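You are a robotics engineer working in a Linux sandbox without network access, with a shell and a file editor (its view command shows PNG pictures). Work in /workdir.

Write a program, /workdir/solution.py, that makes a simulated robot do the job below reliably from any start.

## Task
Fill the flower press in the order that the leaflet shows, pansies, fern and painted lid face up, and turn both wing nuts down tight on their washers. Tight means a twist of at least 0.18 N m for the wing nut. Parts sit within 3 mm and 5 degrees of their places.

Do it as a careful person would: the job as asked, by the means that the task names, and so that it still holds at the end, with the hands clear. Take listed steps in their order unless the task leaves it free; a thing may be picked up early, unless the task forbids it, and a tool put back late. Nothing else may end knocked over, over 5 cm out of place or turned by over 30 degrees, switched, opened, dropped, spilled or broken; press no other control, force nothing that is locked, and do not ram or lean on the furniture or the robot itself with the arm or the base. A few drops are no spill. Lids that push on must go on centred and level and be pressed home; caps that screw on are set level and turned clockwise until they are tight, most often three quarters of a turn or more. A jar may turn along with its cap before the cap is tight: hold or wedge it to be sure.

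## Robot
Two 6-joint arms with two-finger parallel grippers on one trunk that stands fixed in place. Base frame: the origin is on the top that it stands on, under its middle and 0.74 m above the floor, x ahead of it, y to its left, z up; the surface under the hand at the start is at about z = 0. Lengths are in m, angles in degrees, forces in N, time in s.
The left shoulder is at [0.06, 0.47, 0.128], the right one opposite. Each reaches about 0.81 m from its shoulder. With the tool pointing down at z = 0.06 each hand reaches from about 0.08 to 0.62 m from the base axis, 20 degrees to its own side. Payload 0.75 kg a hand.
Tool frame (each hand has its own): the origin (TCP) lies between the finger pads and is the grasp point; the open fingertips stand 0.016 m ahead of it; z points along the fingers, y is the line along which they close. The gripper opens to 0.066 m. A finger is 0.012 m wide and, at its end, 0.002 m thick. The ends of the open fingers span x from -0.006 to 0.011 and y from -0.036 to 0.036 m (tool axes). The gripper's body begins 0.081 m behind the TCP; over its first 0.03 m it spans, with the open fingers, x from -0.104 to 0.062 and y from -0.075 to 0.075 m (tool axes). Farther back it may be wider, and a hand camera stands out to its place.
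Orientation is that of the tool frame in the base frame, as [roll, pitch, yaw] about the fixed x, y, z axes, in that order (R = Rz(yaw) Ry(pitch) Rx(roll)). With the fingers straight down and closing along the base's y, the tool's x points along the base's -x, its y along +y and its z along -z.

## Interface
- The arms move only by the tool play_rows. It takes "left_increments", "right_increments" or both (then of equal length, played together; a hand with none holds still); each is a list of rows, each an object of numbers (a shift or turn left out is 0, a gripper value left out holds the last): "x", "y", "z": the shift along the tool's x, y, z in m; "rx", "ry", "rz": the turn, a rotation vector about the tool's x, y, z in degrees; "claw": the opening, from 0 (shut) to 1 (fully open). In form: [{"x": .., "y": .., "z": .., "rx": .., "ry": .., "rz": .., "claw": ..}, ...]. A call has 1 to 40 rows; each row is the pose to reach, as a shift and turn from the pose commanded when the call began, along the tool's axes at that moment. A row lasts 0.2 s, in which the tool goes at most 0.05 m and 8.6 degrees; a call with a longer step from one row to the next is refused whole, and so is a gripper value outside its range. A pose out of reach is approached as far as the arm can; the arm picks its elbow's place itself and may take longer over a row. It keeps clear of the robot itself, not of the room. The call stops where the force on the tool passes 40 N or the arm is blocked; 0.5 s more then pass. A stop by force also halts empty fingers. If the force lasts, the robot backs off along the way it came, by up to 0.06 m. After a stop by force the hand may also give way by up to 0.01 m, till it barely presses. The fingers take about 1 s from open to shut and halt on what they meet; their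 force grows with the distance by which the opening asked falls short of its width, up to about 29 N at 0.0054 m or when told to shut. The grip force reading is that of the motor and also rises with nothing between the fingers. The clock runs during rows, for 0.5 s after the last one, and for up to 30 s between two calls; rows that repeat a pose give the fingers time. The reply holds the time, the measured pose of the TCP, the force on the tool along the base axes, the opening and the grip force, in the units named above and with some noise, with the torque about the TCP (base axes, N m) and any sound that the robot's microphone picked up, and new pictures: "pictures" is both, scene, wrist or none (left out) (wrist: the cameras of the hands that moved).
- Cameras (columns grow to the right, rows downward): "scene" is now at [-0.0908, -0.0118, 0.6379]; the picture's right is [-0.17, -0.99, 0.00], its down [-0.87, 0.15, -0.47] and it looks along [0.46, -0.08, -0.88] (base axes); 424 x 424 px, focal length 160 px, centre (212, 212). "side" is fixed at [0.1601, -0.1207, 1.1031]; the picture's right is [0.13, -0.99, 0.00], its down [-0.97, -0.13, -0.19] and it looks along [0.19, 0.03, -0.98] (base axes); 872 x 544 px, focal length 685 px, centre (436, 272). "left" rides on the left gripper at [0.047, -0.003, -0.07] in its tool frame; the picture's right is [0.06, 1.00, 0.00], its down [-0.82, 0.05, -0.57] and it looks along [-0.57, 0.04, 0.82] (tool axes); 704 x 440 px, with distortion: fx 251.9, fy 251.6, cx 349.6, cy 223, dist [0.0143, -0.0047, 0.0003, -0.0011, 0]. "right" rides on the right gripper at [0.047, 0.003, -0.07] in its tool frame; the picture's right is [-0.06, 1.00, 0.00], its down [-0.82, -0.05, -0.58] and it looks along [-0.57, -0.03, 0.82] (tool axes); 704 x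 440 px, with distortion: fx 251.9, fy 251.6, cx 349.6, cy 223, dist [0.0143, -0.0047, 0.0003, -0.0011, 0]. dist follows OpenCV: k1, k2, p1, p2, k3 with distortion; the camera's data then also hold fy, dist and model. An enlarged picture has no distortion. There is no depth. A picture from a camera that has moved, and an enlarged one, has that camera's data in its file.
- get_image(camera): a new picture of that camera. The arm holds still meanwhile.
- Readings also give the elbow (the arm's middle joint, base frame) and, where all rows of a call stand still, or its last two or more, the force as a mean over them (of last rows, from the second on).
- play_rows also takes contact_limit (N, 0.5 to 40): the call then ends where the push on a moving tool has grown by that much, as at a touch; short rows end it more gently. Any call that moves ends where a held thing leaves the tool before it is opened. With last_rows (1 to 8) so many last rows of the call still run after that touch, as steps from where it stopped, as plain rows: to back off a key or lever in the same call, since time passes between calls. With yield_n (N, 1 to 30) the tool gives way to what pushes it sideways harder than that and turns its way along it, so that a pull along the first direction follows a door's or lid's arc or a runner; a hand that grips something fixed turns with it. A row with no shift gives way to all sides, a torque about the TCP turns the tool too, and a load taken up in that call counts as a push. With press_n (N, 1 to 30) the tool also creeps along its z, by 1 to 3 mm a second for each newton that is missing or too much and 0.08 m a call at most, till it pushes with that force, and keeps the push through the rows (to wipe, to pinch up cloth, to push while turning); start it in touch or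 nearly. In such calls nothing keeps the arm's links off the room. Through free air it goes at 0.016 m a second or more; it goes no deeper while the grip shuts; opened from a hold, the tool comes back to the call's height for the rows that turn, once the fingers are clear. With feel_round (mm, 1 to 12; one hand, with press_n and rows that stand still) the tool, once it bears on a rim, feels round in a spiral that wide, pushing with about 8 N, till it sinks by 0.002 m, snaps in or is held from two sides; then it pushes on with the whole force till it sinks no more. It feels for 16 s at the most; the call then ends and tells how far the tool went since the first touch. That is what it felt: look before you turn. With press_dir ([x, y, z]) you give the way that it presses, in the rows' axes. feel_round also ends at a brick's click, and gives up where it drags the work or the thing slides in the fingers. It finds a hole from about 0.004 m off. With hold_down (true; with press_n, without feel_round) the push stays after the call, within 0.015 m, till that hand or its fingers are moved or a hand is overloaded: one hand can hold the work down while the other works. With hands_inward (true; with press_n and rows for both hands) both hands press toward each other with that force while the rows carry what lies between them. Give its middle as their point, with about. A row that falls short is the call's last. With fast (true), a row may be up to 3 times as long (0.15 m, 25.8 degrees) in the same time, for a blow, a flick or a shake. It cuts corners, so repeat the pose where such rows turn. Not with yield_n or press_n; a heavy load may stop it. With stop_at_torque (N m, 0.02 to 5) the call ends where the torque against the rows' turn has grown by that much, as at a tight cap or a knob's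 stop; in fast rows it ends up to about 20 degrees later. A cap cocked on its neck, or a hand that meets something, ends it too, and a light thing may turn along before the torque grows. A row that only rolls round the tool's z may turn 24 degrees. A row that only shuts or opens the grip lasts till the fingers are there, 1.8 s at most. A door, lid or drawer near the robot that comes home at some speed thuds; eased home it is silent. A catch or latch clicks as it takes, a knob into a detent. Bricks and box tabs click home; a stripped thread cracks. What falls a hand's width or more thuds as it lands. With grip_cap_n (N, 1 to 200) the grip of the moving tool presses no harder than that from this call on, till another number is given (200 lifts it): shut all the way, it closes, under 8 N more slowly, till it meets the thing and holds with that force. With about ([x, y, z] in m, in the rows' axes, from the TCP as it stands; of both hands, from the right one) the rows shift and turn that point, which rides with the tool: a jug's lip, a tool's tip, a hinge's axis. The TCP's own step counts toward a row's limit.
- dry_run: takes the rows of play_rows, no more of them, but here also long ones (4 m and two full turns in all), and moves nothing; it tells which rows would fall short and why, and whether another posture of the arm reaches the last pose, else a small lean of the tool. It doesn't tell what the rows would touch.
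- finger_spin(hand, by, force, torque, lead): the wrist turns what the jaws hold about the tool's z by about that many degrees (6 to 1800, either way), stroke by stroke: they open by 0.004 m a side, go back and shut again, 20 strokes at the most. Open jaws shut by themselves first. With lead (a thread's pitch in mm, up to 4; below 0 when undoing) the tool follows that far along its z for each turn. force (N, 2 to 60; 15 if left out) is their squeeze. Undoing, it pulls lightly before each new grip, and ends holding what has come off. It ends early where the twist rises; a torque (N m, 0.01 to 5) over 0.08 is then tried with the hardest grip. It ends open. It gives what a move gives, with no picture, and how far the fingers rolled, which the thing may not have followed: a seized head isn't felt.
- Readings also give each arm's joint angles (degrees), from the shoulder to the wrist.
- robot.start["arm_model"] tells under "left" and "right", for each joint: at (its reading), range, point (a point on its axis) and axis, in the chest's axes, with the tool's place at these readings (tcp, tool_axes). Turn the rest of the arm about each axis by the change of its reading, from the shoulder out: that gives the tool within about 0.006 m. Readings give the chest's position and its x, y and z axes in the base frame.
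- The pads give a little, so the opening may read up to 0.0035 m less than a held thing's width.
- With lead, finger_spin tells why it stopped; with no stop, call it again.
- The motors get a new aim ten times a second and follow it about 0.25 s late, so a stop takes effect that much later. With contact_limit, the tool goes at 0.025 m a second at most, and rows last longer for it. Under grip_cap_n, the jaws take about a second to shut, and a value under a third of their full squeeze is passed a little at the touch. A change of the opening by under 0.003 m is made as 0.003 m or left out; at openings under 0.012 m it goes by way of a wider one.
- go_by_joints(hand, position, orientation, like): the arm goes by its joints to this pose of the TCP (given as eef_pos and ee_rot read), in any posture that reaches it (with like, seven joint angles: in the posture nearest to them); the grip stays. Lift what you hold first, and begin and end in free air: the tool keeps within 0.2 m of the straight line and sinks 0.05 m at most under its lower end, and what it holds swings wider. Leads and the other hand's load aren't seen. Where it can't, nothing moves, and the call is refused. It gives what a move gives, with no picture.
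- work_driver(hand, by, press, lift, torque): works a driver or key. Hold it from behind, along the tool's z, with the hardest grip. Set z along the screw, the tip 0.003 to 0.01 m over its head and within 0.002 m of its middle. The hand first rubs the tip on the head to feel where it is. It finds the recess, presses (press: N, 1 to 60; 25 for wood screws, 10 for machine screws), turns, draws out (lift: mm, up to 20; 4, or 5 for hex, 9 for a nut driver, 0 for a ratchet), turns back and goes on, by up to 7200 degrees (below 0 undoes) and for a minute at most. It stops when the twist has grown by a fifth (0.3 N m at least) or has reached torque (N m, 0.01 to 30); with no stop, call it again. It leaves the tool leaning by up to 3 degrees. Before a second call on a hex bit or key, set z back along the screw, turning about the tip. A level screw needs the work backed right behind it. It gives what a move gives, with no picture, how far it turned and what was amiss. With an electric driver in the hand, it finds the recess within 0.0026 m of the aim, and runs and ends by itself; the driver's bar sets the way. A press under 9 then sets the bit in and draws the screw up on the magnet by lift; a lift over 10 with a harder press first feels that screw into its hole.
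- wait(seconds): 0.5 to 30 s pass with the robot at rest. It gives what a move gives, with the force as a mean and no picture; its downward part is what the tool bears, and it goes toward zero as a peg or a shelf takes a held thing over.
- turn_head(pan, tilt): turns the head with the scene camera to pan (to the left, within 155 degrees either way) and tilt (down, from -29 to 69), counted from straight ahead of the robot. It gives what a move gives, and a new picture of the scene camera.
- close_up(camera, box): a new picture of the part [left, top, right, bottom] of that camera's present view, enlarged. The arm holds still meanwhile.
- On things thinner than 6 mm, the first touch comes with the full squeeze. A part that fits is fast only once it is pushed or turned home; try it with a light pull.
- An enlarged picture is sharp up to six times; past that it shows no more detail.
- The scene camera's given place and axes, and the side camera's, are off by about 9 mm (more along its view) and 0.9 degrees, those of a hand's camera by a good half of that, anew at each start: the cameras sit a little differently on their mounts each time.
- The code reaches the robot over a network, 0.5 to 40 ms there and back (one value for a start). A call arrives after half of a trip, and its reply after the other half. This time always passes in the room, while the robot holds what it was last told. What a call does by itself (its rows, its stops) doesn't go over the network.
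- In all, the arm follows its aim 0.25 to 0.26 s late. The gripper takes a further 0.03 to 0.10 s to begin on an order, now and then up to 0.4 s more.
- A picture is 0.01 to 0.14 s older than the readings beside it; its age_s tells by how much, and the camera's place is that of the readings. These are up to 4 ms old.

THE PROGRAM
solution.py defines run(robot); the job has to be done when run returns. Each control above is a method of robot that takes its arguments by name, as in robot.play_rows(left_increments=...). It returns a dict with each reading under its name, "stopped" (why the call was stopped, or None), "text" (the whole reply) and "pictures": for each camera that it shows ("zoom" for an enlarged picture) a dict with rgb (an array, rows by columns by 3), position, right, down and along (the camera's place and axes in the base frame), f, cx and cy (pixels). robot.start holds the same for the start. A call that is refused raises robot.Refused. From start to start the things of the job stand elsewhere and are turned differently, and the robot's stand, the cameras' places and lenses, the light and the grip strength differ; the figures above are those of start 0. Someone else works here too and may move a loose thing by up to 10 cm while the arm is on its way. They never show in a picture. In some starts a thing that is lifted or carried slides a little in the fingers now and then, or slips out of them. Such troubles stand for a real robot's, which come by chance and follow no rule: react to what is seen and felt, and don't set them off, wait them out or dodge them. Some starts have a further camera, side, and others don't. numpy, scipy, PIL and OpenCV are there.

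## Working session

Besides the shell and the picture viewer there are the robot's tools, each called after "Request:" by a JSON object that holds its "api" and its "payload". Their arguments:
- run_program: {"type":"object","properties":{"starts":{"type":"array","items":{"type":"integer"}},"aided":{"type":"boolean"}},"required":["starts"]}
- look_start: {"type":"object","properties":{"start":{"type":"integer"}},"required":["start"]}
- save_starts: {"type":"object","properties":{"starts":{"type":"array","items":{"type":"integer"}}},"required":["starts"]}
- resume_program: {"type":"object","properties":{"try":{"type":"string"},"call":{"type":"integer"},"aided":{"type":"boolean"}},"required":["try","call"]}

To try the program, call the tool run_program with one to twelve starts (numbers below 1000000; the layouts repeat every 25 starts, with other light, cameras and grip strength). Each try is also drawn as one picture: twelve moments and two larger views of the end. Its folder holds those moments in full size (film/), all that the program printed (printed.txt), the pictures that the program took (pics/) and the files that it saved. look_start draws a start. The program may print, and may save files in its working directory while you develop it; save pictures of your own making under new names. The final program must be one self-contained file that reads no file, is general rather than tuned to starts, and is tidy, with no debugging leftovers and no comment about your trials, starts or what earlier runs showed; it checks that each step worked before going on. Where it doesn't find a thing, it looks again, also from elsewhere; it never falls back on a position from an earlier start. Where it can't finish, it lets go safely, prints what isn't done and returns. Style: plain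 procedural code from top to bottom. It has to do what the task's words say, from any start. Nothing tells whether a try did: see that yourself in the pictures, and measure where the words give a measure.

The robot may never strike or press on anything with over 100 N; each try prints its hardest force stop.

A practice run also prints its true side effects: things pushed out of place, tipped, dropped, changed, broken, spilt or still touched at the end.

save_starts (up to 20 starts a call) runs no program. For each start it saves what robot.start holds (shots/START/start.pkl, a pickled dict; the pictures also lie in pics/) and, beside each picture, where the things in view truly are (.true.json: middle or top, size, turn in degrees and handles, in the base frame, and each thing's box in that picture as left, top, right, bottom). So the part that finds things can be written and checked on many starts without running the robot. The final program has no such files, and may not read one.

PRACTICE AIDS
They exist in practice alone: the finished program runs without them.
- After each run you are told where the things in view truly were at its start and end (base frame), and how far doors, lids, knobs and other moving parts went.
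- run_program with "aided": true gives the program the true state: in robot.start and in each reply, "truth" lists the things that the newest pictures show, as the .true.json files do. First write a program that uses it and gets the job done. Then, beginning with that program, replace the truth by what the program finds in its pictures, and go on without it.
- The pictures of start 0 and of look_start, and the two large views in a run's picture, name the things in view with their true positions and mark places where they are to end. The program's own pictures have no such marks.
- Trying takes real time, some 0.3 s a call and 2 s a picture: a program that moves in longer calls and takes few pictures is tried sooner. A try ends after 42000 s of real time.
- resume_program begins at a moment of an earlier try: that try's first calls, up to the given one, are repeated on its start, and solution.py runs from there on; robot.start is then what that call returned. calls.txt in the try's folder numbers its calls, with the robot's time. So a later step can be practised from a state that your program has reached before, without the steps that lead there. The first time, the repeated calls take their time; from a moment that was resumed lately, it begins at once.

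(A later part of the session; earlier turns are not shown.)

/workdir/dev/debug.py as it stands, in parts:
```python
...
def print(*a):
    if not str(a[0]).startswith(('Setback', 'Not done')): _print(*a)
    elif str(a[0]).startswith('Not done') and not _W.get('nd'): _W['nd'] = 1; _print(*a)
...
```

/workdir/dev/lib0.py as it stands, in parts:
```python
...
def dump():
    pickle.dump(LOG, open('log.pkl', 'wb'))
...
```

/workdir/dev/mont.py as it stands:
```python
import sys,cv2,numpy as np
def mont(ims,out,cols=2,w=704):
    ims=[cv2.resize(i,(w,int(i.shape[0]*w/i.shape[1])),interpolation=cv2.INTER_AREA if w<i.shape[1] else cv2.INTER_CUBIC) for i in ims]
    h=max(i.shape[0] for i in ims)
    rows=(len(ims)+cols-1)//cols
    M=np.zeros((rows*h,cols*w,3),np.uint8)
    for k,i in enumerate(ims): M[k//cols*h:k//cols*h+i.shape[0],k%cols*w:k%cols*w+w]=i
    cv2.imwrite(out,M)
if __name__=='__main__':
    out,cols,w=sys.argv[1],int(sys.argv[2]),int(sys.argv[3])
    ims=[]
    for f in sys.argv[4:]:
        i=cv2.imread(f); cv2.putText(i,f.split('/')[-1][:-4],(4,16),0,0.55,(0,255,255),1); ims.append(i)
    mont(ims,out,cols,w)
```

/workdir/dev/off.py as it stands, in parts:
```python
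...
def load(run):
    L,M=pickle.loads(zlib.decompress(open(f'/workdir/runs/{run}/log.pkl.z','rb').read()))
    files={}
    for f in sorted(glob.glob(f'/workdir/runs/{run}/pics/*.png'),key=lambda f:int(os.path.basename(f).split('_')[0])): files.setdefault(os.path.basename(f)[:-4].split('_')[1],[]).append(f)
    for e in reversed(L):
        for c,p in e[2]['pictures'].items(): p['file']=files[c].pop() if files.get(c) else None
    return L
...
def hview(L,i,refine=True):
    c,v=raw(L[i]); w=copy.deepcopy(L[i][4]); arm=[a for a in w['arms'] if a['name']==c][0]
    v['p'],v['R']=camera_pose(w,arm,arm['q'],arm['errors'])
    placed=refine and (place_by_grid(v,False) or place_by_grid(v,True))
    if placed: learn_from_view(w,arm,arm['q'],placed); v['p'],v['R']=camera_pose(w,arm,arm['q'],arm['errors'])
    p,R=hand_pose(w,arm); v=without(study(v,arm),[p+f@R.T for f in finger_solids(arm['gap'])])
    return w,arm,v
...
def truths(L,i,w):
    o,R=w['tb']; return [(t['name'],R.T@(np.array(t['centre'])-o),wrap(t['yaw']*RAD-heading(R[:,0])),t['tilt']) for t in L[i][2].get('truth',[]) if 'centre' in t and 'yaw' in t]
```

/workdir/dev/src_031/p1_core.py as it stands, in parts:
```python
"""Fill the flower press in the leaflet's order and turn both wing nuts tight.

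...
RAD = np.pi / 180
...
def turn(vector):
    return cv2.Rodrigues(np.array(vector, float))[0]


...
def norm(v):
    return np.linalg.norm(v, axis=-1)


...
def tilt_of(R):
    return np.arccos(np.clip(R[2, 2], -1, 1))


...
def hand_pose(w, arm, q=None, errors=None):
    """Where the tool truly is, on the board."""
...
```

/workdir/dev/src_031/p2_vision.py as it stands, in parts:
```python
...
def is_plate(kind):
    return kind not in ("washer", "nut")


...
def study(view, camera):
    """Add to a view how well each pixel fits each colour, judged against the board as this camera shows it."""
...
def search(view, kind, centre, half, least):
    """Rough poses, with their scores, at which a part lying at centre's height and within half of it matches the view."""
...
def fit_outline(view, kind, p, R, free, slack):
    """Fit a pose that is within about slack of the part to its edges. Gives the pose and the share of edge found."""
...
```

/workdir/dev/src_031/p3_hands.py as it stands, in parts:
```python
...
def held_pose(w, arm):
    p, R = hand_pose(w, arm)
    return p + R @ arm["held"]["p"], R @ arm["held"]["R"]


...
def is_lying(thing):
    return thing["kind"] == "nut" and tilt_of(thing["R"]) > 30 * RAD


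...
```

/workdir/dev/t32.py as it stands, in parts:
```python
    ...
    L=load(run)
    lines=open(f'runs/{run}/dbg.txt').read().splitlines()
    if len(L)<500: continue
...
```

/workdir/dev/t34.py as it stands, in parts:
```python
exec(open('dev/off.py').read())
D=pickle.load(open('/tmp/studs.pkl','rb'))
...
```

```bash
cd /workdir; python3 - <<'EOF'
import glob,re
for f in sorted(glob.glob('runs/031_*/dbg.txt')):
    L=open(f).read().splitlines(); on=False
    print('==',f)
    for i,l in enumerate(L):
        if 'closer nut' in l: kind='nut'
        if 'closer ' in l and 'closer nut' not in l: kind='x'
        if '] over' in l and kind=='nut':
            st=[x for x in L[max(0,i-8):i] if 'studs' in x][-1:]
            hb=[x for x in L[max(0,i-4):i] if 'hold' in x][-1:]
            for x in hb+L[i-1:i+5]:
                if 'first' in x or 'MARK' in x: continue
                x=re.sub(r'gap\S+ gf\S+ ','',x); x=re.sub(r' T\[.*?\]','',x)
                print(re.sub(r' +',' ',x)[:170])
            print()
EOF
```

```text
== runs/031_start10/dbg.txt
[757] hold 0.95 moved 0.4 [ 0.6 -0.2 20.1] z [-0.6 0. ] at [-144.2 191.8 100.2] tilt [ 0. -0.3] | [-144.3 192.3 111. ] y180 t1
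[758] settled 1 [ 0.2 -0.4] [-0.1 0.2 -0.1]
[758] over l p[-144.3 188.5 113.6] yaw-90.5 z[ 0.2 -1.6] F[ 3.2 -3.7 0.3] [-144.4 188.5 93.4] -89.8
[759] dipped l p[-144.5 189.3 99.4] yaw-90.6 z[-0.4 0.2] F[-0.3 2.8 3.1] [-144.8 189.9 79.4] -90.0
[761] hold 0.67 moved 0.6 [ 0. -0.2 19.9] z [-0.6 0. ] at [-144.9 189.2 79.4] tilt [ 0.3 -0.7] | [-145.3 189.3 90. ] y180 t3
[767] seated nut 0.99 0.80 [ 1.3 -0.8 6.5] [-0.1 0.1] | [-144.3 188.3 88. ] y51 t0

[915] hold 0.96 moved 0.7 [ 0.7 -0.1 19.2] z [-0.1 0. ] at [-148.2 29.5 111. ] tilt [-0. 0.2] | [-148.5 29.3 122. ] y179 t1
[917] settled 2 [0. 0.6] [-0.2 0.1 0.1]
[917] over r p[-148.7 30.9 111.6] yaw88.6 z[0.2 0.7] F[ 0.3 -1. -1.5] [-148.5 30.4 92.5] 89.0
[918] dipped r p[-149.1 29.8 99.3] yaw88.5 z[-0.4 -0.9] F[-0.7 -4.9 1. ] [-149.1 28.7 80.2] 88.9
[920] hold 0.56 moved 1.2 [-0.3 -0.2 18.6] z [-0.1 0. ] at [-148.9 29.7 80.4] tilt [0.3 1.2] | [-149.5 28.3 91. ] y179 t5
[926] seated nut 0.86 0.74 [-0.2 -0.2 5.9] [ 0.1 -0.1] | [-149.5 29.3 89. ] y48 t0

== runs/031_start11/dbg.txt
[679] hold 0.95 moved 0.4 [-0.4 0.2 18.4] z [-0. -0.] at [-147.6 235.7 102.2] tilt [ 0.1 -0.2] | [-148.4 236.3 113. ] y0 t0
[683] settled 4 [ 0.3 -0.1] [-0.1 0.1 0.1]
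[683] over l p[-146.7 235.6 112.3] yaw-89.1 z[ 0.3 -1.1] F[ 1.8 -4.5 -0.2] [-146.4 234.8 93.9] -89.2
[684] dipped l p[-146.5 237. 97.8] yaw-89.1 z[-0.4 0.9] F[-2.3 3.9 1.8] [-146.5 236.8 79.4] -89.2
[686] hold 0.83 moved 2.7 [-2.3 0.4 17.3] z [7.8 0. ] at [-146.3 234.7 80.2] tilt [0.4 7. ] | [-146.4 236.3 91. ] y0 t7
[686] SETBACK the nut does not go onto the studs

[725] hold 0.97 moved 0.6 [-0.9 0.1 18.9] z [-0.4 0. ] at [-145.4 237.8 101.9] tilt [ 0.1 -0.1] | [-145.4 238.3 113. ] y0 t0
[727] settled 2 [ 0.2 -0.4] [ 0.1 -0.1 0.2]
[727] over l p[-146.3 236.3 111.3] yaw-88.9 z[ 0.5 -1.1] F[-0.7 0. -1.9] [-146. 235.1 92.4] -88.9
[728] dipped l p[-146.1 237.6 99.4] yaw-89.2 z[-0.2 0.5] F[-1.2 2.2 2.2] [-146.1 236.9 80.5] -89.1
[730] hold 0.57 moved 0.8 [-1.7 0.2 18.6] z [-0.4 0. ] at [-146.1 235.9 80.8] tilt [ 0.2 -0.8] | [-146.4 236.3 92. ] y0 t3
[736] seated nut 0.99 0.79 [-0.9 0.4 5.5] [-0.1 0.1] | [-147.4 237.3 89. ] y-128 t0

[930] hold 0.69 moved 0.8 [-2.3 1. 19.6] z [0.7 0. ] at [-145.1 75.8 111.2] tilt [0.5 0.1] | [-144.6 75.3 123. ] y-178 t6
[932] settled 2 [-0.1 0.4] [-0.1 -0. -0.2]
[932] over r p[-142.3 75.4 111.4] yaw88.1 z[ 0.3 -0.2] F[ 0.4 1. -1.8] [-143.1 77.7 91.7] 85.2
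[934] dipped r p[-140.9 73.6 100.6] yaw88.0 z[ 0.1 -1.6] F[3.2 2.8 7.3] [-141.7 75.4 80.9] 85.1
[936] hold 0.47 moved 10.2 [-10. 1.1 22.5] z [-3.9 0.1] at [-141.9 83.1 77.7] tilt [-0.1 5.5] | [-143.6 74.3 98. ] y178 t23
[936] SETBACK the nut does not go onto the studs

[971] hold 0.92 moved 0.3 [ 0.3 0.1 20.5] z [0. 0.] at [-140.9 75.2 110.1] tilt [0.2 0.2] | [-140.6 75.2 121. ] y-180 t1
[974] settled 3 [-0.5 -0.2] [-0.1 0.1 -0. ]
[974] over r p[-140.3 75.2 112.5] yaw90.9 z[0.2 0.6] F[ 0. -1.4 -2.2] [-140.3 75.2 92. ] 90.4
[975] dipped r p[-138.4 75. 100.4] yaw90.8 z[-0.1 -0.7] F[-1. -3.6 1.4] [-138.6 74.5 79.9] 90.3
[977] hold 0.51 moved 9.4 [-7.6 1. 23.4] z [-1.4 0. ] at [-140. 82.3 76.8] tilt [0.1 2.1] | [-141.6 74.2 97. ] y-179 t20
[977] SETBACK the nut does not go onto the studs

[1015] hold 0.93 moved 0.1 [-1.2 -0.2 20.4] z [ 0.3 -0. ] at [-146.2 74.8 112. ] tilt [0. 0.3] | [-146.6 74.3 123. ] y179 t0
[1017] settled 2 [-0.1 -0.3] [-0. 0.1 0.1]
[1017] over r p[-146.2 74.9 112. ] yaw90.1 z[0.2 0.3] F[-2.5 -4.8 -2.6] [-145.9 76.3 91.6] 90.4
[1018] dipped r p[-148.4 75.2 98.9] yaw90.1 z[-0.6 -1.2] F[-2.8 -5.4 1.1] [-148.4 76.1 78.4] 90.4
[1020] hold 0.40 moved 6.4 [-6.3 -0.4 23.7] z [ 5.1 -0.2] at [-148.7 81.3 75.2] tilt [ 0.8 -4. ] | [-146.6 76.3 96. ] y-180 t18
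[1020] SETBACK the nut does not go onto the studs

[1055] hold 0.89 moved 0.6 [ 0.8 -0.1 20. ] z [-0.3 0. ] at [-139.5 75.4 111.3] tilt [0. 0.2] | [-139.6 75.2 123. ] y-180 t0
[1057] settled 2 [-0.1 -0.4] [-0.2 0. -0. ]
[1057] over r p[-140.2 75.5 113.8] yaw90.1 z[0.4 1. ] F[-0.1 -2.2 -0.5] [-139.9 75.1 93.8] 90.3
[1059] dipped r p[-138.9 75.5 99.4] yaw90.0 z[-0.2 -0.4] F[-1.1 -5.5 4.5] [-138.9 74.5 79.4] 90.2
[1061] hold 0.55 moved 9.9 [-7.1 0.9 23.2] z [-2.6 0.1] at [-140.1 82.5 76.1] tilt [0.1 3. ] | [-141.6 74.2 97. ] y-179 t20
[1061] SETBACK the nut does not go onto the studs

[1097] hold 0.93 moved 0.4 [-0.4 -0.6 20.6] z [ 0.5 -0. ] at [-142.9 78.5 111.7] tilt [0.1 0.1] | [-143.6 78.3 123. ] y179 t2
[1099] settled 2 [-0.3 0.3] [ 0.1 -0. 0. ]
[1099] over r p[-144.3 77.4 113.1] yaw89.1 z[0.4 0.4] F[0. 1.2 0.2] [-143.5 77.9 92.5] 90.4
[1100] dipped r p[-143.8 77.6 101. ] yaw89.1 z[-0.1 -0.7] F[-1.2 -2.6 2.2] [-143.2 77.7 80.4] 90.3
[1102] hold 0.84 moved 0.7 [-0. -0.5 20.1] z [ 0.5 -0. ] at [-143.8 77.3 80.8] tilt [0.1 0.3] | [-144.6 77.3 91. ] y179 t2
[1109] seated nut 0.86 0.76 [-1. 0.4 5.5] [ 0.1 -0.1] | [-144.6 77.3 89. ] y49 t0

== runs/031_start12/dbg.txt
[551] hold 0.95 moved 0.3 [ 0. 0.1 18.7] z [0.3 0. ] at [-142.9 183.9 101.7] tilt [-0.2 -0.2] | [-143.3 184.5 112. ] y1 t1
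[552] settled 1 [ 0.2 -0.4] [-0. 0. -0.]
[552] over l p[-143.8 182.4 112.3] yaw-88.7 z[ 0.3 -0.7] F[ 2.5 -1.4 0.5] [-143.6 182.2 93.6] -88.8
[553] dipped l p[-144.3 181.5 99.3] yaw-88.8 z[-0.2 0.6] F[-3.8 8.8 2.2] [-144.2 181.7 80.6] -88.9
[555] hold 0.72 moved 5.4 [-1.3 0.3 17.4] z [-10.9 0. ] at [-144.2 180.9 80.6] tilt [ 0.5 -11.8] | [-144.3 181.5 95. ] y1 t8
[555] SETBACK the nut does not go onto the studs

[590] hold 0.94 moved 0.5 [ 1.4 0. 19. ] z [-0.3 0. ] at [-144.8 184.6 101.3] tilt [ 0.1 -0.3] | [-145.3 184.5 112. ] y1 t0
[594] settled 4 [0.4 0.1] [ 0. -0.3 -0.2]
[594] over l p[-143.8 182.3 111.2] yaw-89.3 z[ 0.6 -1. ] F[ 0.5 -0.3 -1.6] [-143.6 183.4 92.1] -89.0
[595] dipped l p[-144.8 183. 98. ] yaw-89.4 z[-0.1 0.7] F[-1.5 3.3 0.9] [-144.8 184.6 79. ] -89.1
[597] hold 0.78 moved 1.0 [ 0.5 -0.1 18.6] z [-0.3 0. ] at [-144.6 183.9 79.3] tilt [ 0.1 -1.1] | [-144.3 184.5 90. ] y1 t2
[603] seated nut 0.96 0.81 [ 2. -0.3 6.2] [-0.1 0.1] | [-142.3 183.5 88. ] y-128 t0

[733] hold 0.95 moved 0.5 [-1.3 0.3 20. ] z [0.1 0. ] at [-140.1 22.5 111.1] tilt [-0. 0.2] | [-139.8 22.5 122. ] y-179 t1
[736] settled 3 [-0.2 0.4] [-0. 0.2 0. ]
[736] over r p[-140.2 22.8 112.8] yaw90.8 z[0.1 0.7] F[1.8 4.4 0.4] [-140.5 24.4 92.8] 89.7
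[737] dipped r p[-139.9 21.7 99.6] yaw90.5 z[-0.3 -1.1] F[-0.4 -1.7 2.9] [-140.3 22.7 79.6] 89.4
[739] hold 0.62 moved 1.4 [-2.5 0.6 19.6] z [0.1 0. ] at [-140.6 23.8 79.6] tilt [0.3 0.9] | [-140.8 22.5 91. ] y180 t5
[745] seated nut 0.84 0.78 [0.3 0.1 3.9] [ 0.1 -0.1] | [-140.8 22.5 89. ] y51 t0

== runs/031_start14/dbg.txt
[599] hold 0.95 moved 0.4 [ 0.7 -0. 19.7] z [-0.3 0. ] at [-145.4 184.6 100.6] tilt [ 0. -0.1] | [-145.1 184.8 111. ] y0 t1
[602] settled 3 [ 0.4 -0. ] [ 0. -0.2 -0.3]
[602] over l p[-145.5 183.6 112.6] yaw-91.0 z[ 0.5 -1.2] F[-0.1 -0.1 -1. ] [-145.3 183.8 92.9] -90.0
[603] dipped l p[-145.2 184.2 99.7] yaw-91.1 z[0.1 0.4] F[-1.8 3.3 1.5] [-145.2 185. 80. ] -90.1
[605] hold 0.87 moved 0.3 [ 0.5 -0. 19.5] z [-0.3 0. ] at [-145.2 184.9 80.1] tilt [-0.1 -0.7] | [-145.1 184.8 91. ] y-1 t2
[611] seated nut 0.99 0.81 [ 1.2 -0.3 5.8] [-0.1 0.1] | [-145.2 183.8 89. ] y-130 t0

[741] hold 0.69 moved 1.3 [-0.5 1.4 20.8] z [-0.1 -0. ] at [-146.4 24.6 112.6] tilt [ 0.3 -0.1] | [-145.9 23.8 123. ] y-3 t6
[742] settled 1 [0.1 0.3] [-0.2 0.2 0. ]
[742] over r p[-143.6 25.8 115.1] yaw88.7 z[0.3 1. ] F[-0.2 -2.2 -1.8] [-144.8 26.7 94.3] 84.8
[743] dipped r p[-144.2 26.4 100.3] yaw89.0 z[-0.2 -0.5] F[-2.5 -6.5 1. ] [-145.6 26.7 79.5] 85.1
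[745] hold 0.80 moved 1.4 [ 0.3 1.8 20.1] z [-0.1 -0. ] at [-145.8 26.1 80. ] tilt [0.2 0.6] | [-144.8 25.8 90. ] y-1 t7
[751] seated nut 0.91 0.78 [1.2 0.8 6.5] [ 0.1 -0.1] | [-143.8 26.8 89. ] y-131 t0

== runs/031_start7/dbg.txt
[546] hold 0.95 moved 0.1 [ 0.6 -0.1 20. ] z [-0.1 0. ] at [-145.3 207.7 100.6] tilt [ 0. -0.2] | [-145.1 208.5 111. ] y-1 t1
[548] settled 2 [-0.2 0.2] [ 0. 0.2 -0.2]
[548] over l p[-145.5 206.4 114.6] yaw-91.0 z[ 0.3 -1.1] F[-0.8 1. -2.7] [-145.5 206.5 94.6] -90.5
[549] dipped l p[-145.9 206.6 100.6] yaw-91.0 z[-0.4 0.5] F[-1.2 4. 1.8] [-146.1 207.3 80.6] -90.5
[551] hold 0.98 moved 0.2 [ 0.7 -0.1 19.8] z [-0.1 0. ] at [-146. 207.4 80.5] tilt [ 0.4 -0.6] | [-146.1 207.5 91. ] y-1 t1
[557] seated nut 1.00 0.83 [ 0.5 -0.4 5.6] [-0.1 0.1] | [-145.1 207.5 89. ] y-131 t0

[694] hold 0.95 moved 0.2 [ 1.6 0. 21.8] z [-0.1 -0. ] at [-144.5 46.2 110.2] tilt [-0. 0.1] | [-144.6 46.5 120. ] y178 t0
[695] settled 1 [0.4 0.2] [ 0. -0.1 0.2]
[695] over r p[-144.6 47.7 114.1] yaw89.5 z[0.4 0.9] F[-1.4 -1.8 -0.4] [-144.5 46.5 92.2] 89.3
[696] dipped r p[-145.1 47.3 100.7] yaw89.5 z[-0.3 -0.7] F[-3.2 -5.8 0.3] [-145.2 45.4 78.9] 89.3
[698] hold 0.89 moved 0.2 [ 1.6 0.1 21.8] z [-0.1 -0. ] at [-145.1 45.5 78.8] tilt [0.3 0.8] | [-145.6 45.5 89. ] y179 t1
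[704] seated nut 0.83 0.77 [-0.9 1.7 6.8] [ 0.1 -0.1] | [-146.6 47.5 88. ] y49 t0

== runs/031_start8/dbg.txt
[626] hold 0.47 moved 0.2 [-7.3 -0.8 24.5] z [-0.8 -0. ] at [-144.1 94.2 99.8] tilt [ 0.3 -0.3] | [-145.9 102.5 117. ] y-180 t20
[629] settled 3 [-0.2 0.2] [-0. -0.3 0.1]
[629] over l p[-142.9 99.7 116.4] yaw-89.3 z[ 0.6 -1.6] F[-0.9 1.5 -3. ] [-143.3 91.8 92.1] -89.5
[630] dipped l p[-142.6 100.7 103.1] yaw-89.3 z[-0. 0.3] F[-3.9 10.7 -2. ] [-143.3 93.5 78.5] -89.5
[632] hold 0.46 moved 4.2 [-8.4 -0.6 27.6] z [-5.1 -0. ] at [-143. 92.1 75.4] tilt [ 0. -5.4] | [-144.9 101.5 95. ] y-179 t20
[632] SETBACK the nut does not go onto the studs

[672] hold 0.95 moved 0.4 [ 0.2 0.2 19.7] z [-0.5 -0. ] at [-143.3 92.6 100.4] tilt [ 0.3 -0.2] | [-143.9 92.4 111. ] y-180 t0
[675] settled 3 [-0.1 0.3] [ 0.1 -0.4 0.2]
[675] over l p[-143.9 92. 111.3] yaw-89.5 z[ 0.6 -1.1] F[-1.2 2.3 -1.8] [-143.5 91.8 91.6] -89.6
[676] dipped l p[-143.4 92.3 100.1] yaw-89.5 z[0.3 0.3] F[-2.7 5.8 0. ] [-143.1 92.6 80.4] -89.6
[678] hold 0.65 moved 0.9 [-0.6 0. 19.4] z [-0.5 0. ] at [-143.1 91.8 80.7] tilt [-0.3 -0.8] | [-143.9 92.4 92. ] y-180 t3
[685] seated nut 0.99 0.82 [ 0. -0.3 5.6] [-0.1 0.1] | [-144. 91.4 89. ] y51 t0

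[886] hold 0.95 moved 0.2 [ 0.4 0.5 18.8] z [0.2 0. ] at [-143.9 -68.2 110. ] tilt [0.2 0.3] | [-143.4 -68.6 120. ] y179 t2
[890] settled 4 [ 0.2 -0.1] [ 0.2 -0.3 -0.1]
[890] over r p[-141.2 -68.5 110.7] yaw90.0 z[0.6 0.8] F[-0.9 -1.1 -2.1] [-141.5 -68.7 91.9] 88.6
[891] dipped r p[-141.7 -68.4 98.8] yaw90.0 z[-0.2 -0.4] F[-1.6 -2.4 2.9] [-142.2 -69. 80. ] 88.6
[893] hold 0.88 moved 0.3 [ 0.5 0.6 18.7] z [0.2 0. ] at [-142.3 -69. 79.8] tilt [0.2 0.2] | [-142.4 -69.6 90. ] y179 t2
[899] seated nut 0.87 0.78 [-0.2 1.1 4.9] [ 0.1 -0.1] | [-142.4 -68.6 89. ] y50 t0
```

```bash
cd /workdir; python3 - <<'EOF'
import glob,re,collections
S=collections.defaultdict(list)
for f in sorted(glob.glob('runs/0[23][0-9]_*/dbg.txt'))[-16:]:
    L=open(f).read().splitlines(); kind=None; last=''
    for i,l in enumerate(L):
        m=re.search(r'\] closer (\w+).*tilt (\d+)',l)
        if m: kind=m.group(1)+('L' if int(m.group(2))>30 else '')
        if kind and '] first' in l:
            ctx='dip' if 'dipped' in L[i-1] else 'air'
            t=re.search(r' t(\d+)$',L[i+1]); 
            k=kind if kind.startswith(('nut','wash','base')) else 'plate'
            S[k,ctx].append((float(l.split()[-1]),t.group(1) if t else '?'))
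for k,v in sorted(S.items()):
    v.sort(); print(k,len(v),' '.join('%.2f/%s'%x for x in v[:26]))
EOF
```

```text
('base', 'air') 6 0.93/0 0.94/0 0.97/1 0.98/0 0.98/1 0.98/1
('nut', 'air') 61 0.28/20 0.42/20 0.51/0 0.56/7 0.59/10 0.64/6 0.69/6 0.69/6 0.71/6 0.71/6 0.71/6 0.77/6 0.79/5 0.82/1 0.85/0 0.87/0 0.87/1 0.88/1 0.88/2 0.89/0 0.90/0 0.90/0 0.90/0 0.90/2 0.91/0 0.91/1
('nut', 'dip') 20 0.32/23 0.34/20 0.35/18 0.39/20 0.40/20 0.50/8 0.55/7 0.56/5 0.57/3 0.62/5 0.65/3 0.67/3 0.78/2 0.80/7 0.84/2 0.87/2 0.88/2 0.89/1 0.90/1 0.98/1
('nutL', 'air') 50 0.00/? 0.50/86 0.53/90 0.57/91 0.63/90 0.63/91 0.64/90 0.66/90 0.67/100 0.68/89 0.68/89 0.69/90 0.69/90 0.69/90 0.72/90 0.72/99 0.76/90 0.80/90 0.80/90 0.82/118 0.82/90 0.82/91 0.83/90 0.84/90 0.85/118 0.85/90
('plate', 'air') 298 0.37/12 0.73/4 0.82/1 0.83/1 0.84/1 0.85/1 0.86/0 0.87/0 0.88/0 0.88/0 0.88/1 0.88/1 0.88/1 0.88/1 0.89/0 0.89/0 0.89/0 0.89/1 0.90/0 0.90/0 0.90/0 0.90/0 0.90/0 0.90/1 0.90/1 0.91/0
('plate', 'dip') 75 0.77/1 0.85/1 0.85/1 0.86/1 0.86/1 0.86/1 0.87/1 0.88/1 0.88/1 0.88/1 0.89/1 0.90/0 0.90/1 0.90/1 0.90/1 0.90/1 0.90/1 0.90/1 0.91/0 0.91/1 0.91/1 0.91/1 0.91/1 0.91/1 0.91/1 0.91/1
('washer', 'air') 52 0.18/? 0.28/? 0.48/0 0.56/0 0.66/0 0.66/9 0.70/1 0.71/1 0.77/0 0.77/1 0.79/0 0.80/0 0.80/0 0.80/1 0.80/1 0.81/0 0.81/0 0.82/0 0.82/1 0.83/0 0.83/0 0.84/0 0.84/1 0.84/1 0.85/0 0.85/0
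('washer', 'dip') 15 0.58/47 0.60/37 0.66/7 0.87/2 0.88/1 0.88/2 0.89/179 0.89/3 0.90/1 0.90/2 0.92/1 0.92/1 0.92/1 0.92/1 1.00/2
```

```bash
cd /workdir; cat > dev/t36.py <<'EOF'
exec(open('dev/off.py').read())
import re
D=[]
for run in sorted(os.path.basename(d) for d in glob.glob('runs/031_*')):
    L=load(run)
    for ln in open(f'runs/{run}/dbg.txt').read().splitlines():
        if '] first ' in ln:
            i=int(ln[1:ln.index(']')])
            a=[a for a in L[i][4]['arms'] if a['held']][0]
            if is_plate(a['held']['kind']) and float(ln.split()[-1])>0.84: continue
            w,arm,v=hview(L,i); name=dict(nut='wing nut',washer='washer').get(arm['held']['kind'],'')
            T=sorted([t for t in truths(L,i,w) if name in t[0]],key=lambda t:norm(t[1]-held_pose(w,arm)[0]))[:1]
            D.append(dict(run=run,i=i,w=w,arm=arm,T=T,v={k:v[k] for k in('rgb','focal','centre','p','R','seen')}))
pickle.dump(D,open('/tmp/holds.pkl','wb')); print(len(D))
EOF
python3 dev/t36.py
cat > dev/t37.py <<'EOF'
exec(open('dev/off.py').read())
D=pickle.load(open('/tmp/holds.pkl','rb'))
def measure_hold2(w, arm, view):
    held, (p, R) = arm["held"], hand_pose(w, arm)
    kind, before = held["kind"], held_pose(w, arm)
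    free = np.kron(np.eye(2), R) * ([0.004, 0.001, 0.003, RAD, 6 * RAD, RAD] if is_plate(kind) else [0.003, 0.001, 0.0015, 0, 0, 3 * RAD])
    if is_lying(held["origin"]):
        free[3:, 3:] = 4 * RAD * R
    place, axes, share = fit_outline(view, kind, *before, free, 0.002); s0=share
    if share < 0.8:
        pivot = before[0] + before[1] @ ([0,0,0.0151] if kind=='nut' else [0,0,0.0015])
        for k, angle in ((0, 1 + 4 * (kind == "nut")), (1, 6)):
            free[:, 3 + k] = np.r_[np.cross(R[:, k], before[0] - pivot), R[:, k]] * angle * RAD
        swings = [turn(R[:, 1] * pitch * RAD) for pitch in dict(nut=(-20, -8, 0, 8, 20), washer=(-45, -25, 0, 25, 45)).get(kind, (-12, -4, 0, 4, 12))]
        tries = [(pivot + S @ (before[0] - pivot) + R @ [x, 0, z], S @ before[1]) for x in (-0.005, 0, 0.005) for z in (0, 0.003) for S in swings]
        place, axes, share = max([(place, axes, share + 0.05)] + [fit_outline(view, kind, *guess, free, 0.003) for guess in tries], key=lambda fit: fit[2])
    return s0,place,axes,share
if __name__=='__main__':
  for d in D:
    w,arm=d['w'],d['arm']; v=study(dict(d['v']),dict(mat=arm['mat'])); v['seen']=d['v']['seen']; kind=arm['held']['kind']
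    if is_plate(kind): continue
    s0,p,R,s=measure_hold2(w,arm,v)
    if s0>0.8: continue
    T=d['T'][0] if d['T'] else None
    c=p+R[:,2]*(0.0105 if kind=='nut' else 0.0015)
    print(d['run'][-2:],d['i'],kind,'%.2f -> %.2f'%(s0,s),'tilt %.0f'%(tilt_of(R)/RAD),'true',T and T[3],'err',T and (c-T[1])*1000,'z %.1f'%(p[2]*1000))
EOF
time python3 dev/t37.py
```

```text
116
10 92 nut 0.69 -> 0.74 tilt 87 true 90 err [ 0.9 -1.   2.1] z 51.5
10 601 washer 0.80 -> 0.86 tilt 4 true 1 err [ 0.8 -1.4 -2.5] z 105.0
10 644 washer 0.58 -> 1.00 tilt 27 true 47 err [ 0.8  1.8 -3.5] z 80.1
10 761 nut 0.67 -> 0.84 tilt 3 true 3 err [0.5 0.5 0.4] z 79.9
10 920 nut 0.56 -> 0.87 tilt 5 true 5 err [0.6 0.7 0.3] z 80.9
11 60 nut 0.80 -> 0.85 tilt 91 true 90 err [ 0.1  0.6 -1.4] z 44.8
11 89 nut 0.68 -> 0.73 tilt 85 true 89 err [1.2 0.2 1.8] z 48.9
11 149 nut 0.69 -> 0.76 tilt 84 true 90 err [-1.   0.1 -0.3] z 52.5
11 600 washer 0.71 -> 0.82 tilt 43 true 1 err [-0.3 -0.7 -2.9] z 103.0
11 603 washer 0.79 -> 0.84 tilt 0 true 0 err [-0.1  0.3  0.8] z 106.3
11 686 nut 0.55 -> 0.82 tilt 7 true 7 err [ 0.1 -0.4 -0.6] z 80.0
11 730 nut 0.57 -> 0.86 tilt 4 true 3 err [0.3 0.4 0. ] z 81.5
11 927 nut 0.71 -> 0.93 tilt 5 true 6 err [-0.4  0.4 -1.1] z 112.4
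11 930 nut 0.69 -> 0.95 tilt 5 true 6 err [-0.1  0.1 -0.8] z 111.7
11 936 nut 0.32 -> 0.54 tilt 6 true 23 err [  1.2   5.5 -10.1] z 77.4
11 977 nut 0.34 -> 0.46 tilt 1 true 20 err [ 1.7  6.8 -6.8] z 79.7
11 1020 nut 0.35 -> 0.40 tilt 1 true 18 err [-2.   1.9 -6.9] z 78.6
11 1061 nut 0.39 -> 0.50 tilt 2 true 20 err [ 1.7  7.1 -7.4] z 79.1
12 93 nut 0.64 -> 0.86 tilt 91 true 90 err [ 1.4  0.9 -1.9] z 47.3
12 472 washer 0.66 -> 0.77 tilt 4 true 0 err [ 0.4 -2.  -1.9] z 102.6
12 479 washer 0.66 -> 0.94 tilt 9 true 7 err [-0.   0.6  0.6] z 81.1
12 512 washer 0.80 -> 0.80 tilt 0 true 0 err [ 0.1  0.4 -1. ] z 104.5
12 555 nut 0.50 -> 0.71 tilt 9 true 8 err [ 0.1 -2.2 -3.3] z 81.3
12 597 nut 0.78 -> 0.97 tilt 3 true 2 err [-0.1 -0.6 -0.6] z 78.9
12 739 nut 0.62 -> 0.86 tilt 6 true 5 err [0.5 0.3 0.1] z 80.7
14 60 nut 0.72 -> 0.87 tilt 102 true 99 err [-0.6  0.7 -1.5] z 51.6
14 90 nut 0.63 -> 0.68 tilt 86 true 91 err [-0.5  0.6  1.7] z 52.1
14 149 nut 0.71 -> 0.93 tilt 6 true 6 err [0.4 0.6 0.1] z 38.6
14 523 washer 0.70 -> 0.78 tilt 48 true 1 err [ 0.4  0.2 -1.1] z 103.9
14 738 nut 0.64 -> 0.95 tilt 6 true 6 err [0.7 0.3 0.1] z 111.6
14 741 nut 0.69 -> 0.91 tilt 6 true 6 err [-0.2  0.3  0.5] z 113.1
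14 745 nut 0.80 -> 0.98 tilt 5 true 7 err [-0.4  0.3  0.6] z 80.1
t7 92 nut 0.72 -> 0.82 tilt 91 true 90 err [ 1.1  0.2 -1.9] z 43.4
t8 62 nut 0.50 -> 1.00 tilt 84 true 86 err [ 0.5 -2.1 -1.3] z 42.7
t8 94 nut 0.00 -> 0.23 tilt 101 true 91 err [-1.7 -4.3  2. ] z 52.1
t8 124 nut 0.69 -> 0.74 tilt 85 true 90 err [-1.2 -0.3  2. ] z 53.1
t8 548 washer 0.56 -> 0.72 tilt 3 true 0 err [ 0.6 -2.3 -3.7] z 103.8
t8 551 washer 0.77 -> 0.82 tilt 0 true 0 err [0.5 0.4 0.5] z 106.0
t8 587 washer 0.77 -> 0.82 tilt 0 true 1 err [-0.4  0.2 -1. ] z 107.5
t8 593 washer 0.60 -> 0.99 tilt 28 true 37 err [-0.3  1.5 -1.6] z 81.1
t8 623 nut 0.28 -> 0.55 tilt 7 true 20 err [ 2.3 -3.3 -7.6] z 98.0
t8 626 nut 0.42 -> 0.60 tilt 9 true 20 err [ 1.5 -3.1 -6.8] z 99.9
t8 632 nut 0.40 -> 0.57 tilt 9 true 20 err [ 1.2 -3.3 -6.2] z 78.5
t8 678 nut 0.65 -> 0.92 tilt 4 true 3 err [ 0.8  0.1 -0.3] z 81.2
real	0m24.136s
user	0m23.605s
sys	0m0.429s
```

```bash
cd /workdir; grep -n "washer" runs/031_start10/dbg.txt | head -20 | cut -c1-200; cat dev/pv.py; python3 dev/pv.py 031_start10 0 2 800 608 629 644 650 2>&1 | tail -3
```

```text
272:[580] MARK next: put on the left washer t=1002 cpu=96
274:[585] located washer [('0.81', array([-70.7, -97.6])), ('0.78', array([-70.8,  93.3]))]
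275:[589] closer washer 0.90 [-69.8  95.1  22.5] tilt 0 roll 0 | [-70.   94.7  23. ] y90 t0
276:[594] closer washer 0.91 [-70.   95.1  22.5] tilt 0 roll 0 | [-70.   94.7  23. ] y90 t0
291:[614] seated washer 0.98 0.91 [ 0.   0.7 -0.3] [0. 0.] | [-145.3  190.3   71. ] y1 t0
292:[615] MARK next: put on the right washer t=1058 cpu=102
294:[620] located washer [('0.81', array([-70.7, -97.7]))]
295:[624] closer washer 0.87 [-69.8 -95.   22.5] tilt 0 roll 0 | [-70.5 -95.3  23. ] y90 t0
296:[629] closer washer 0.90 [-69.8 -95.1  22.5] tilt 0 roll 0 | [-70.5 -95.3  23. ] y90 t0
313:[657] seated washer 0.10 0.23 [-0.2  0.8  0.2] [0. 0.] | [-112.  -38.   15.] y44 t180
314:[657] SETBACK the washer is not seen in its place on the press
316:[666] located washer [('0.94', array([-116.7,  -38.6]))]
317:[671] closer washer 0.94 [-111.3  -37.9   14.5] tilt 0 roll 0 | [-112.  -38.   15.] y44 t180
318:[676] closer washer 0.95 [-111.3  -38.2   14.5] tilt 0 roll 0 | [-112.  -38.   15.] y44 t180
333:[701] seated washer 0.86 0.93 [ 0.5 -0.  -0.1] [0. 0.] | [-145.5   29.3   71. ] y44 t180
"""pv.py run base cols width i1 i2 ... : pictures by call number"""
exec(open('dev/off.py').read())
L=load(sys.argv[1]); base=int(sys.argv[2]); ims=[]
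for i in sys.argv[5:]:
    k=int(i)-base
    while not L[k][2]['pictures']: k-=1
    im=raw(L[k])[1]['rgb'][...,::-1].copy(); cv2.putText(im,str(k+base),(4,18),0,0.6,(0,255,255),2); ims.append(im)
mont(ims,'pics/a1.png',int(sys.argv[3]),int(sys.argv[4]))
```

```bash
cd /workdir; python3 dev/pv.py 031_start10 0 2 760 624 629 644 657; sed -n 297,313p runs/031_start10/dbg.txt | cut -c1-200
```

```text
[630] settled 1 [0.2 0.1] [-0.5  0.6 -0.1]
[632] gripped r p[-66.1 -94.7  34.1] yaw-0.0 z[-0.6 -0.5] gap23.7 gf2.5 F[ 0.7  0.1 -0.7] T[-0.1, 0.12, 0.0] miss [ 0.8  0.4 -0.9] merit 0.0
[636] first 0.93
[636] hold 0.93 moved 2.0 [ 2.4 -0.1 14.7] z [0.6 0. ] at [-146.4   61.5  102.6] tilt [0.2 0.1] | [-146.3   60.3  106. ] y180 t1
[636] body 0.79 [-145.2  110.7   13. ] 90.4 | [-145.9  109.3   50. ] y-90 t0
[636] studs 0.94 [-146.2  108.7   13. ] 90.4
[639] first 0.82
[639] hold 0.82 moved 0.3 [ 2.2 -0.1 15. ] z [0.6 0. ] at [-145.6   30.6  105.8] tilt [-0.  -0.2] | [-145.5   29.3  109. ] y180 t0
[641] settled 2 [ 0.3 -0. ] [ 0.3 -0.1 -0.1]
[641] over r p[-145.3   31.3  107.1] yaw89.8 z[0.4 0.5] gap23.3 gf10.0 F[ 0.5  0.5 -0.9] T[-0.24, 0.1, -0.06] [-145.1   29.2   92.1] 90.3
[642] dipped r p[-144.9   31.4   95.2] yaw89.8 z[-0.1 -0.9] gap23.3 gf10.1 F[-4.  -7.8  1.8] T[0.13, -0.1, 0.01] [-144.8   28.9   80.3] 90.3
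[644] first 0.58
[644] hold 0.58 moved 0.9 [ 3.   0.1 14.8] z [0.6 0. ] at [-144.9   28.3   80.3] tilt [0.1 0.3] | [-145.5   28.3   85. ] y-178 t47
[645] STOPPED ['play', 'drive', 'step_joints', 'move', 'thread_on'] stopped in row 7 (right hand): the held thing left the tool; the commanded pose is now the
[645] SETBACK the right arm was stopped: stopped in row 7 (right hand): the held thing left the tool; the commanded pose is now the measured one
[654] press ['0.92'] [-146.2  108.7   13. ] 90.4 | [-145.9  109.3   50. ] y-90 t0
[657] seated washer 0.10 0.23 [-0.2  0.8  0.2] [0. 0.] | [-112.  -38.   15.] y44 t180
```

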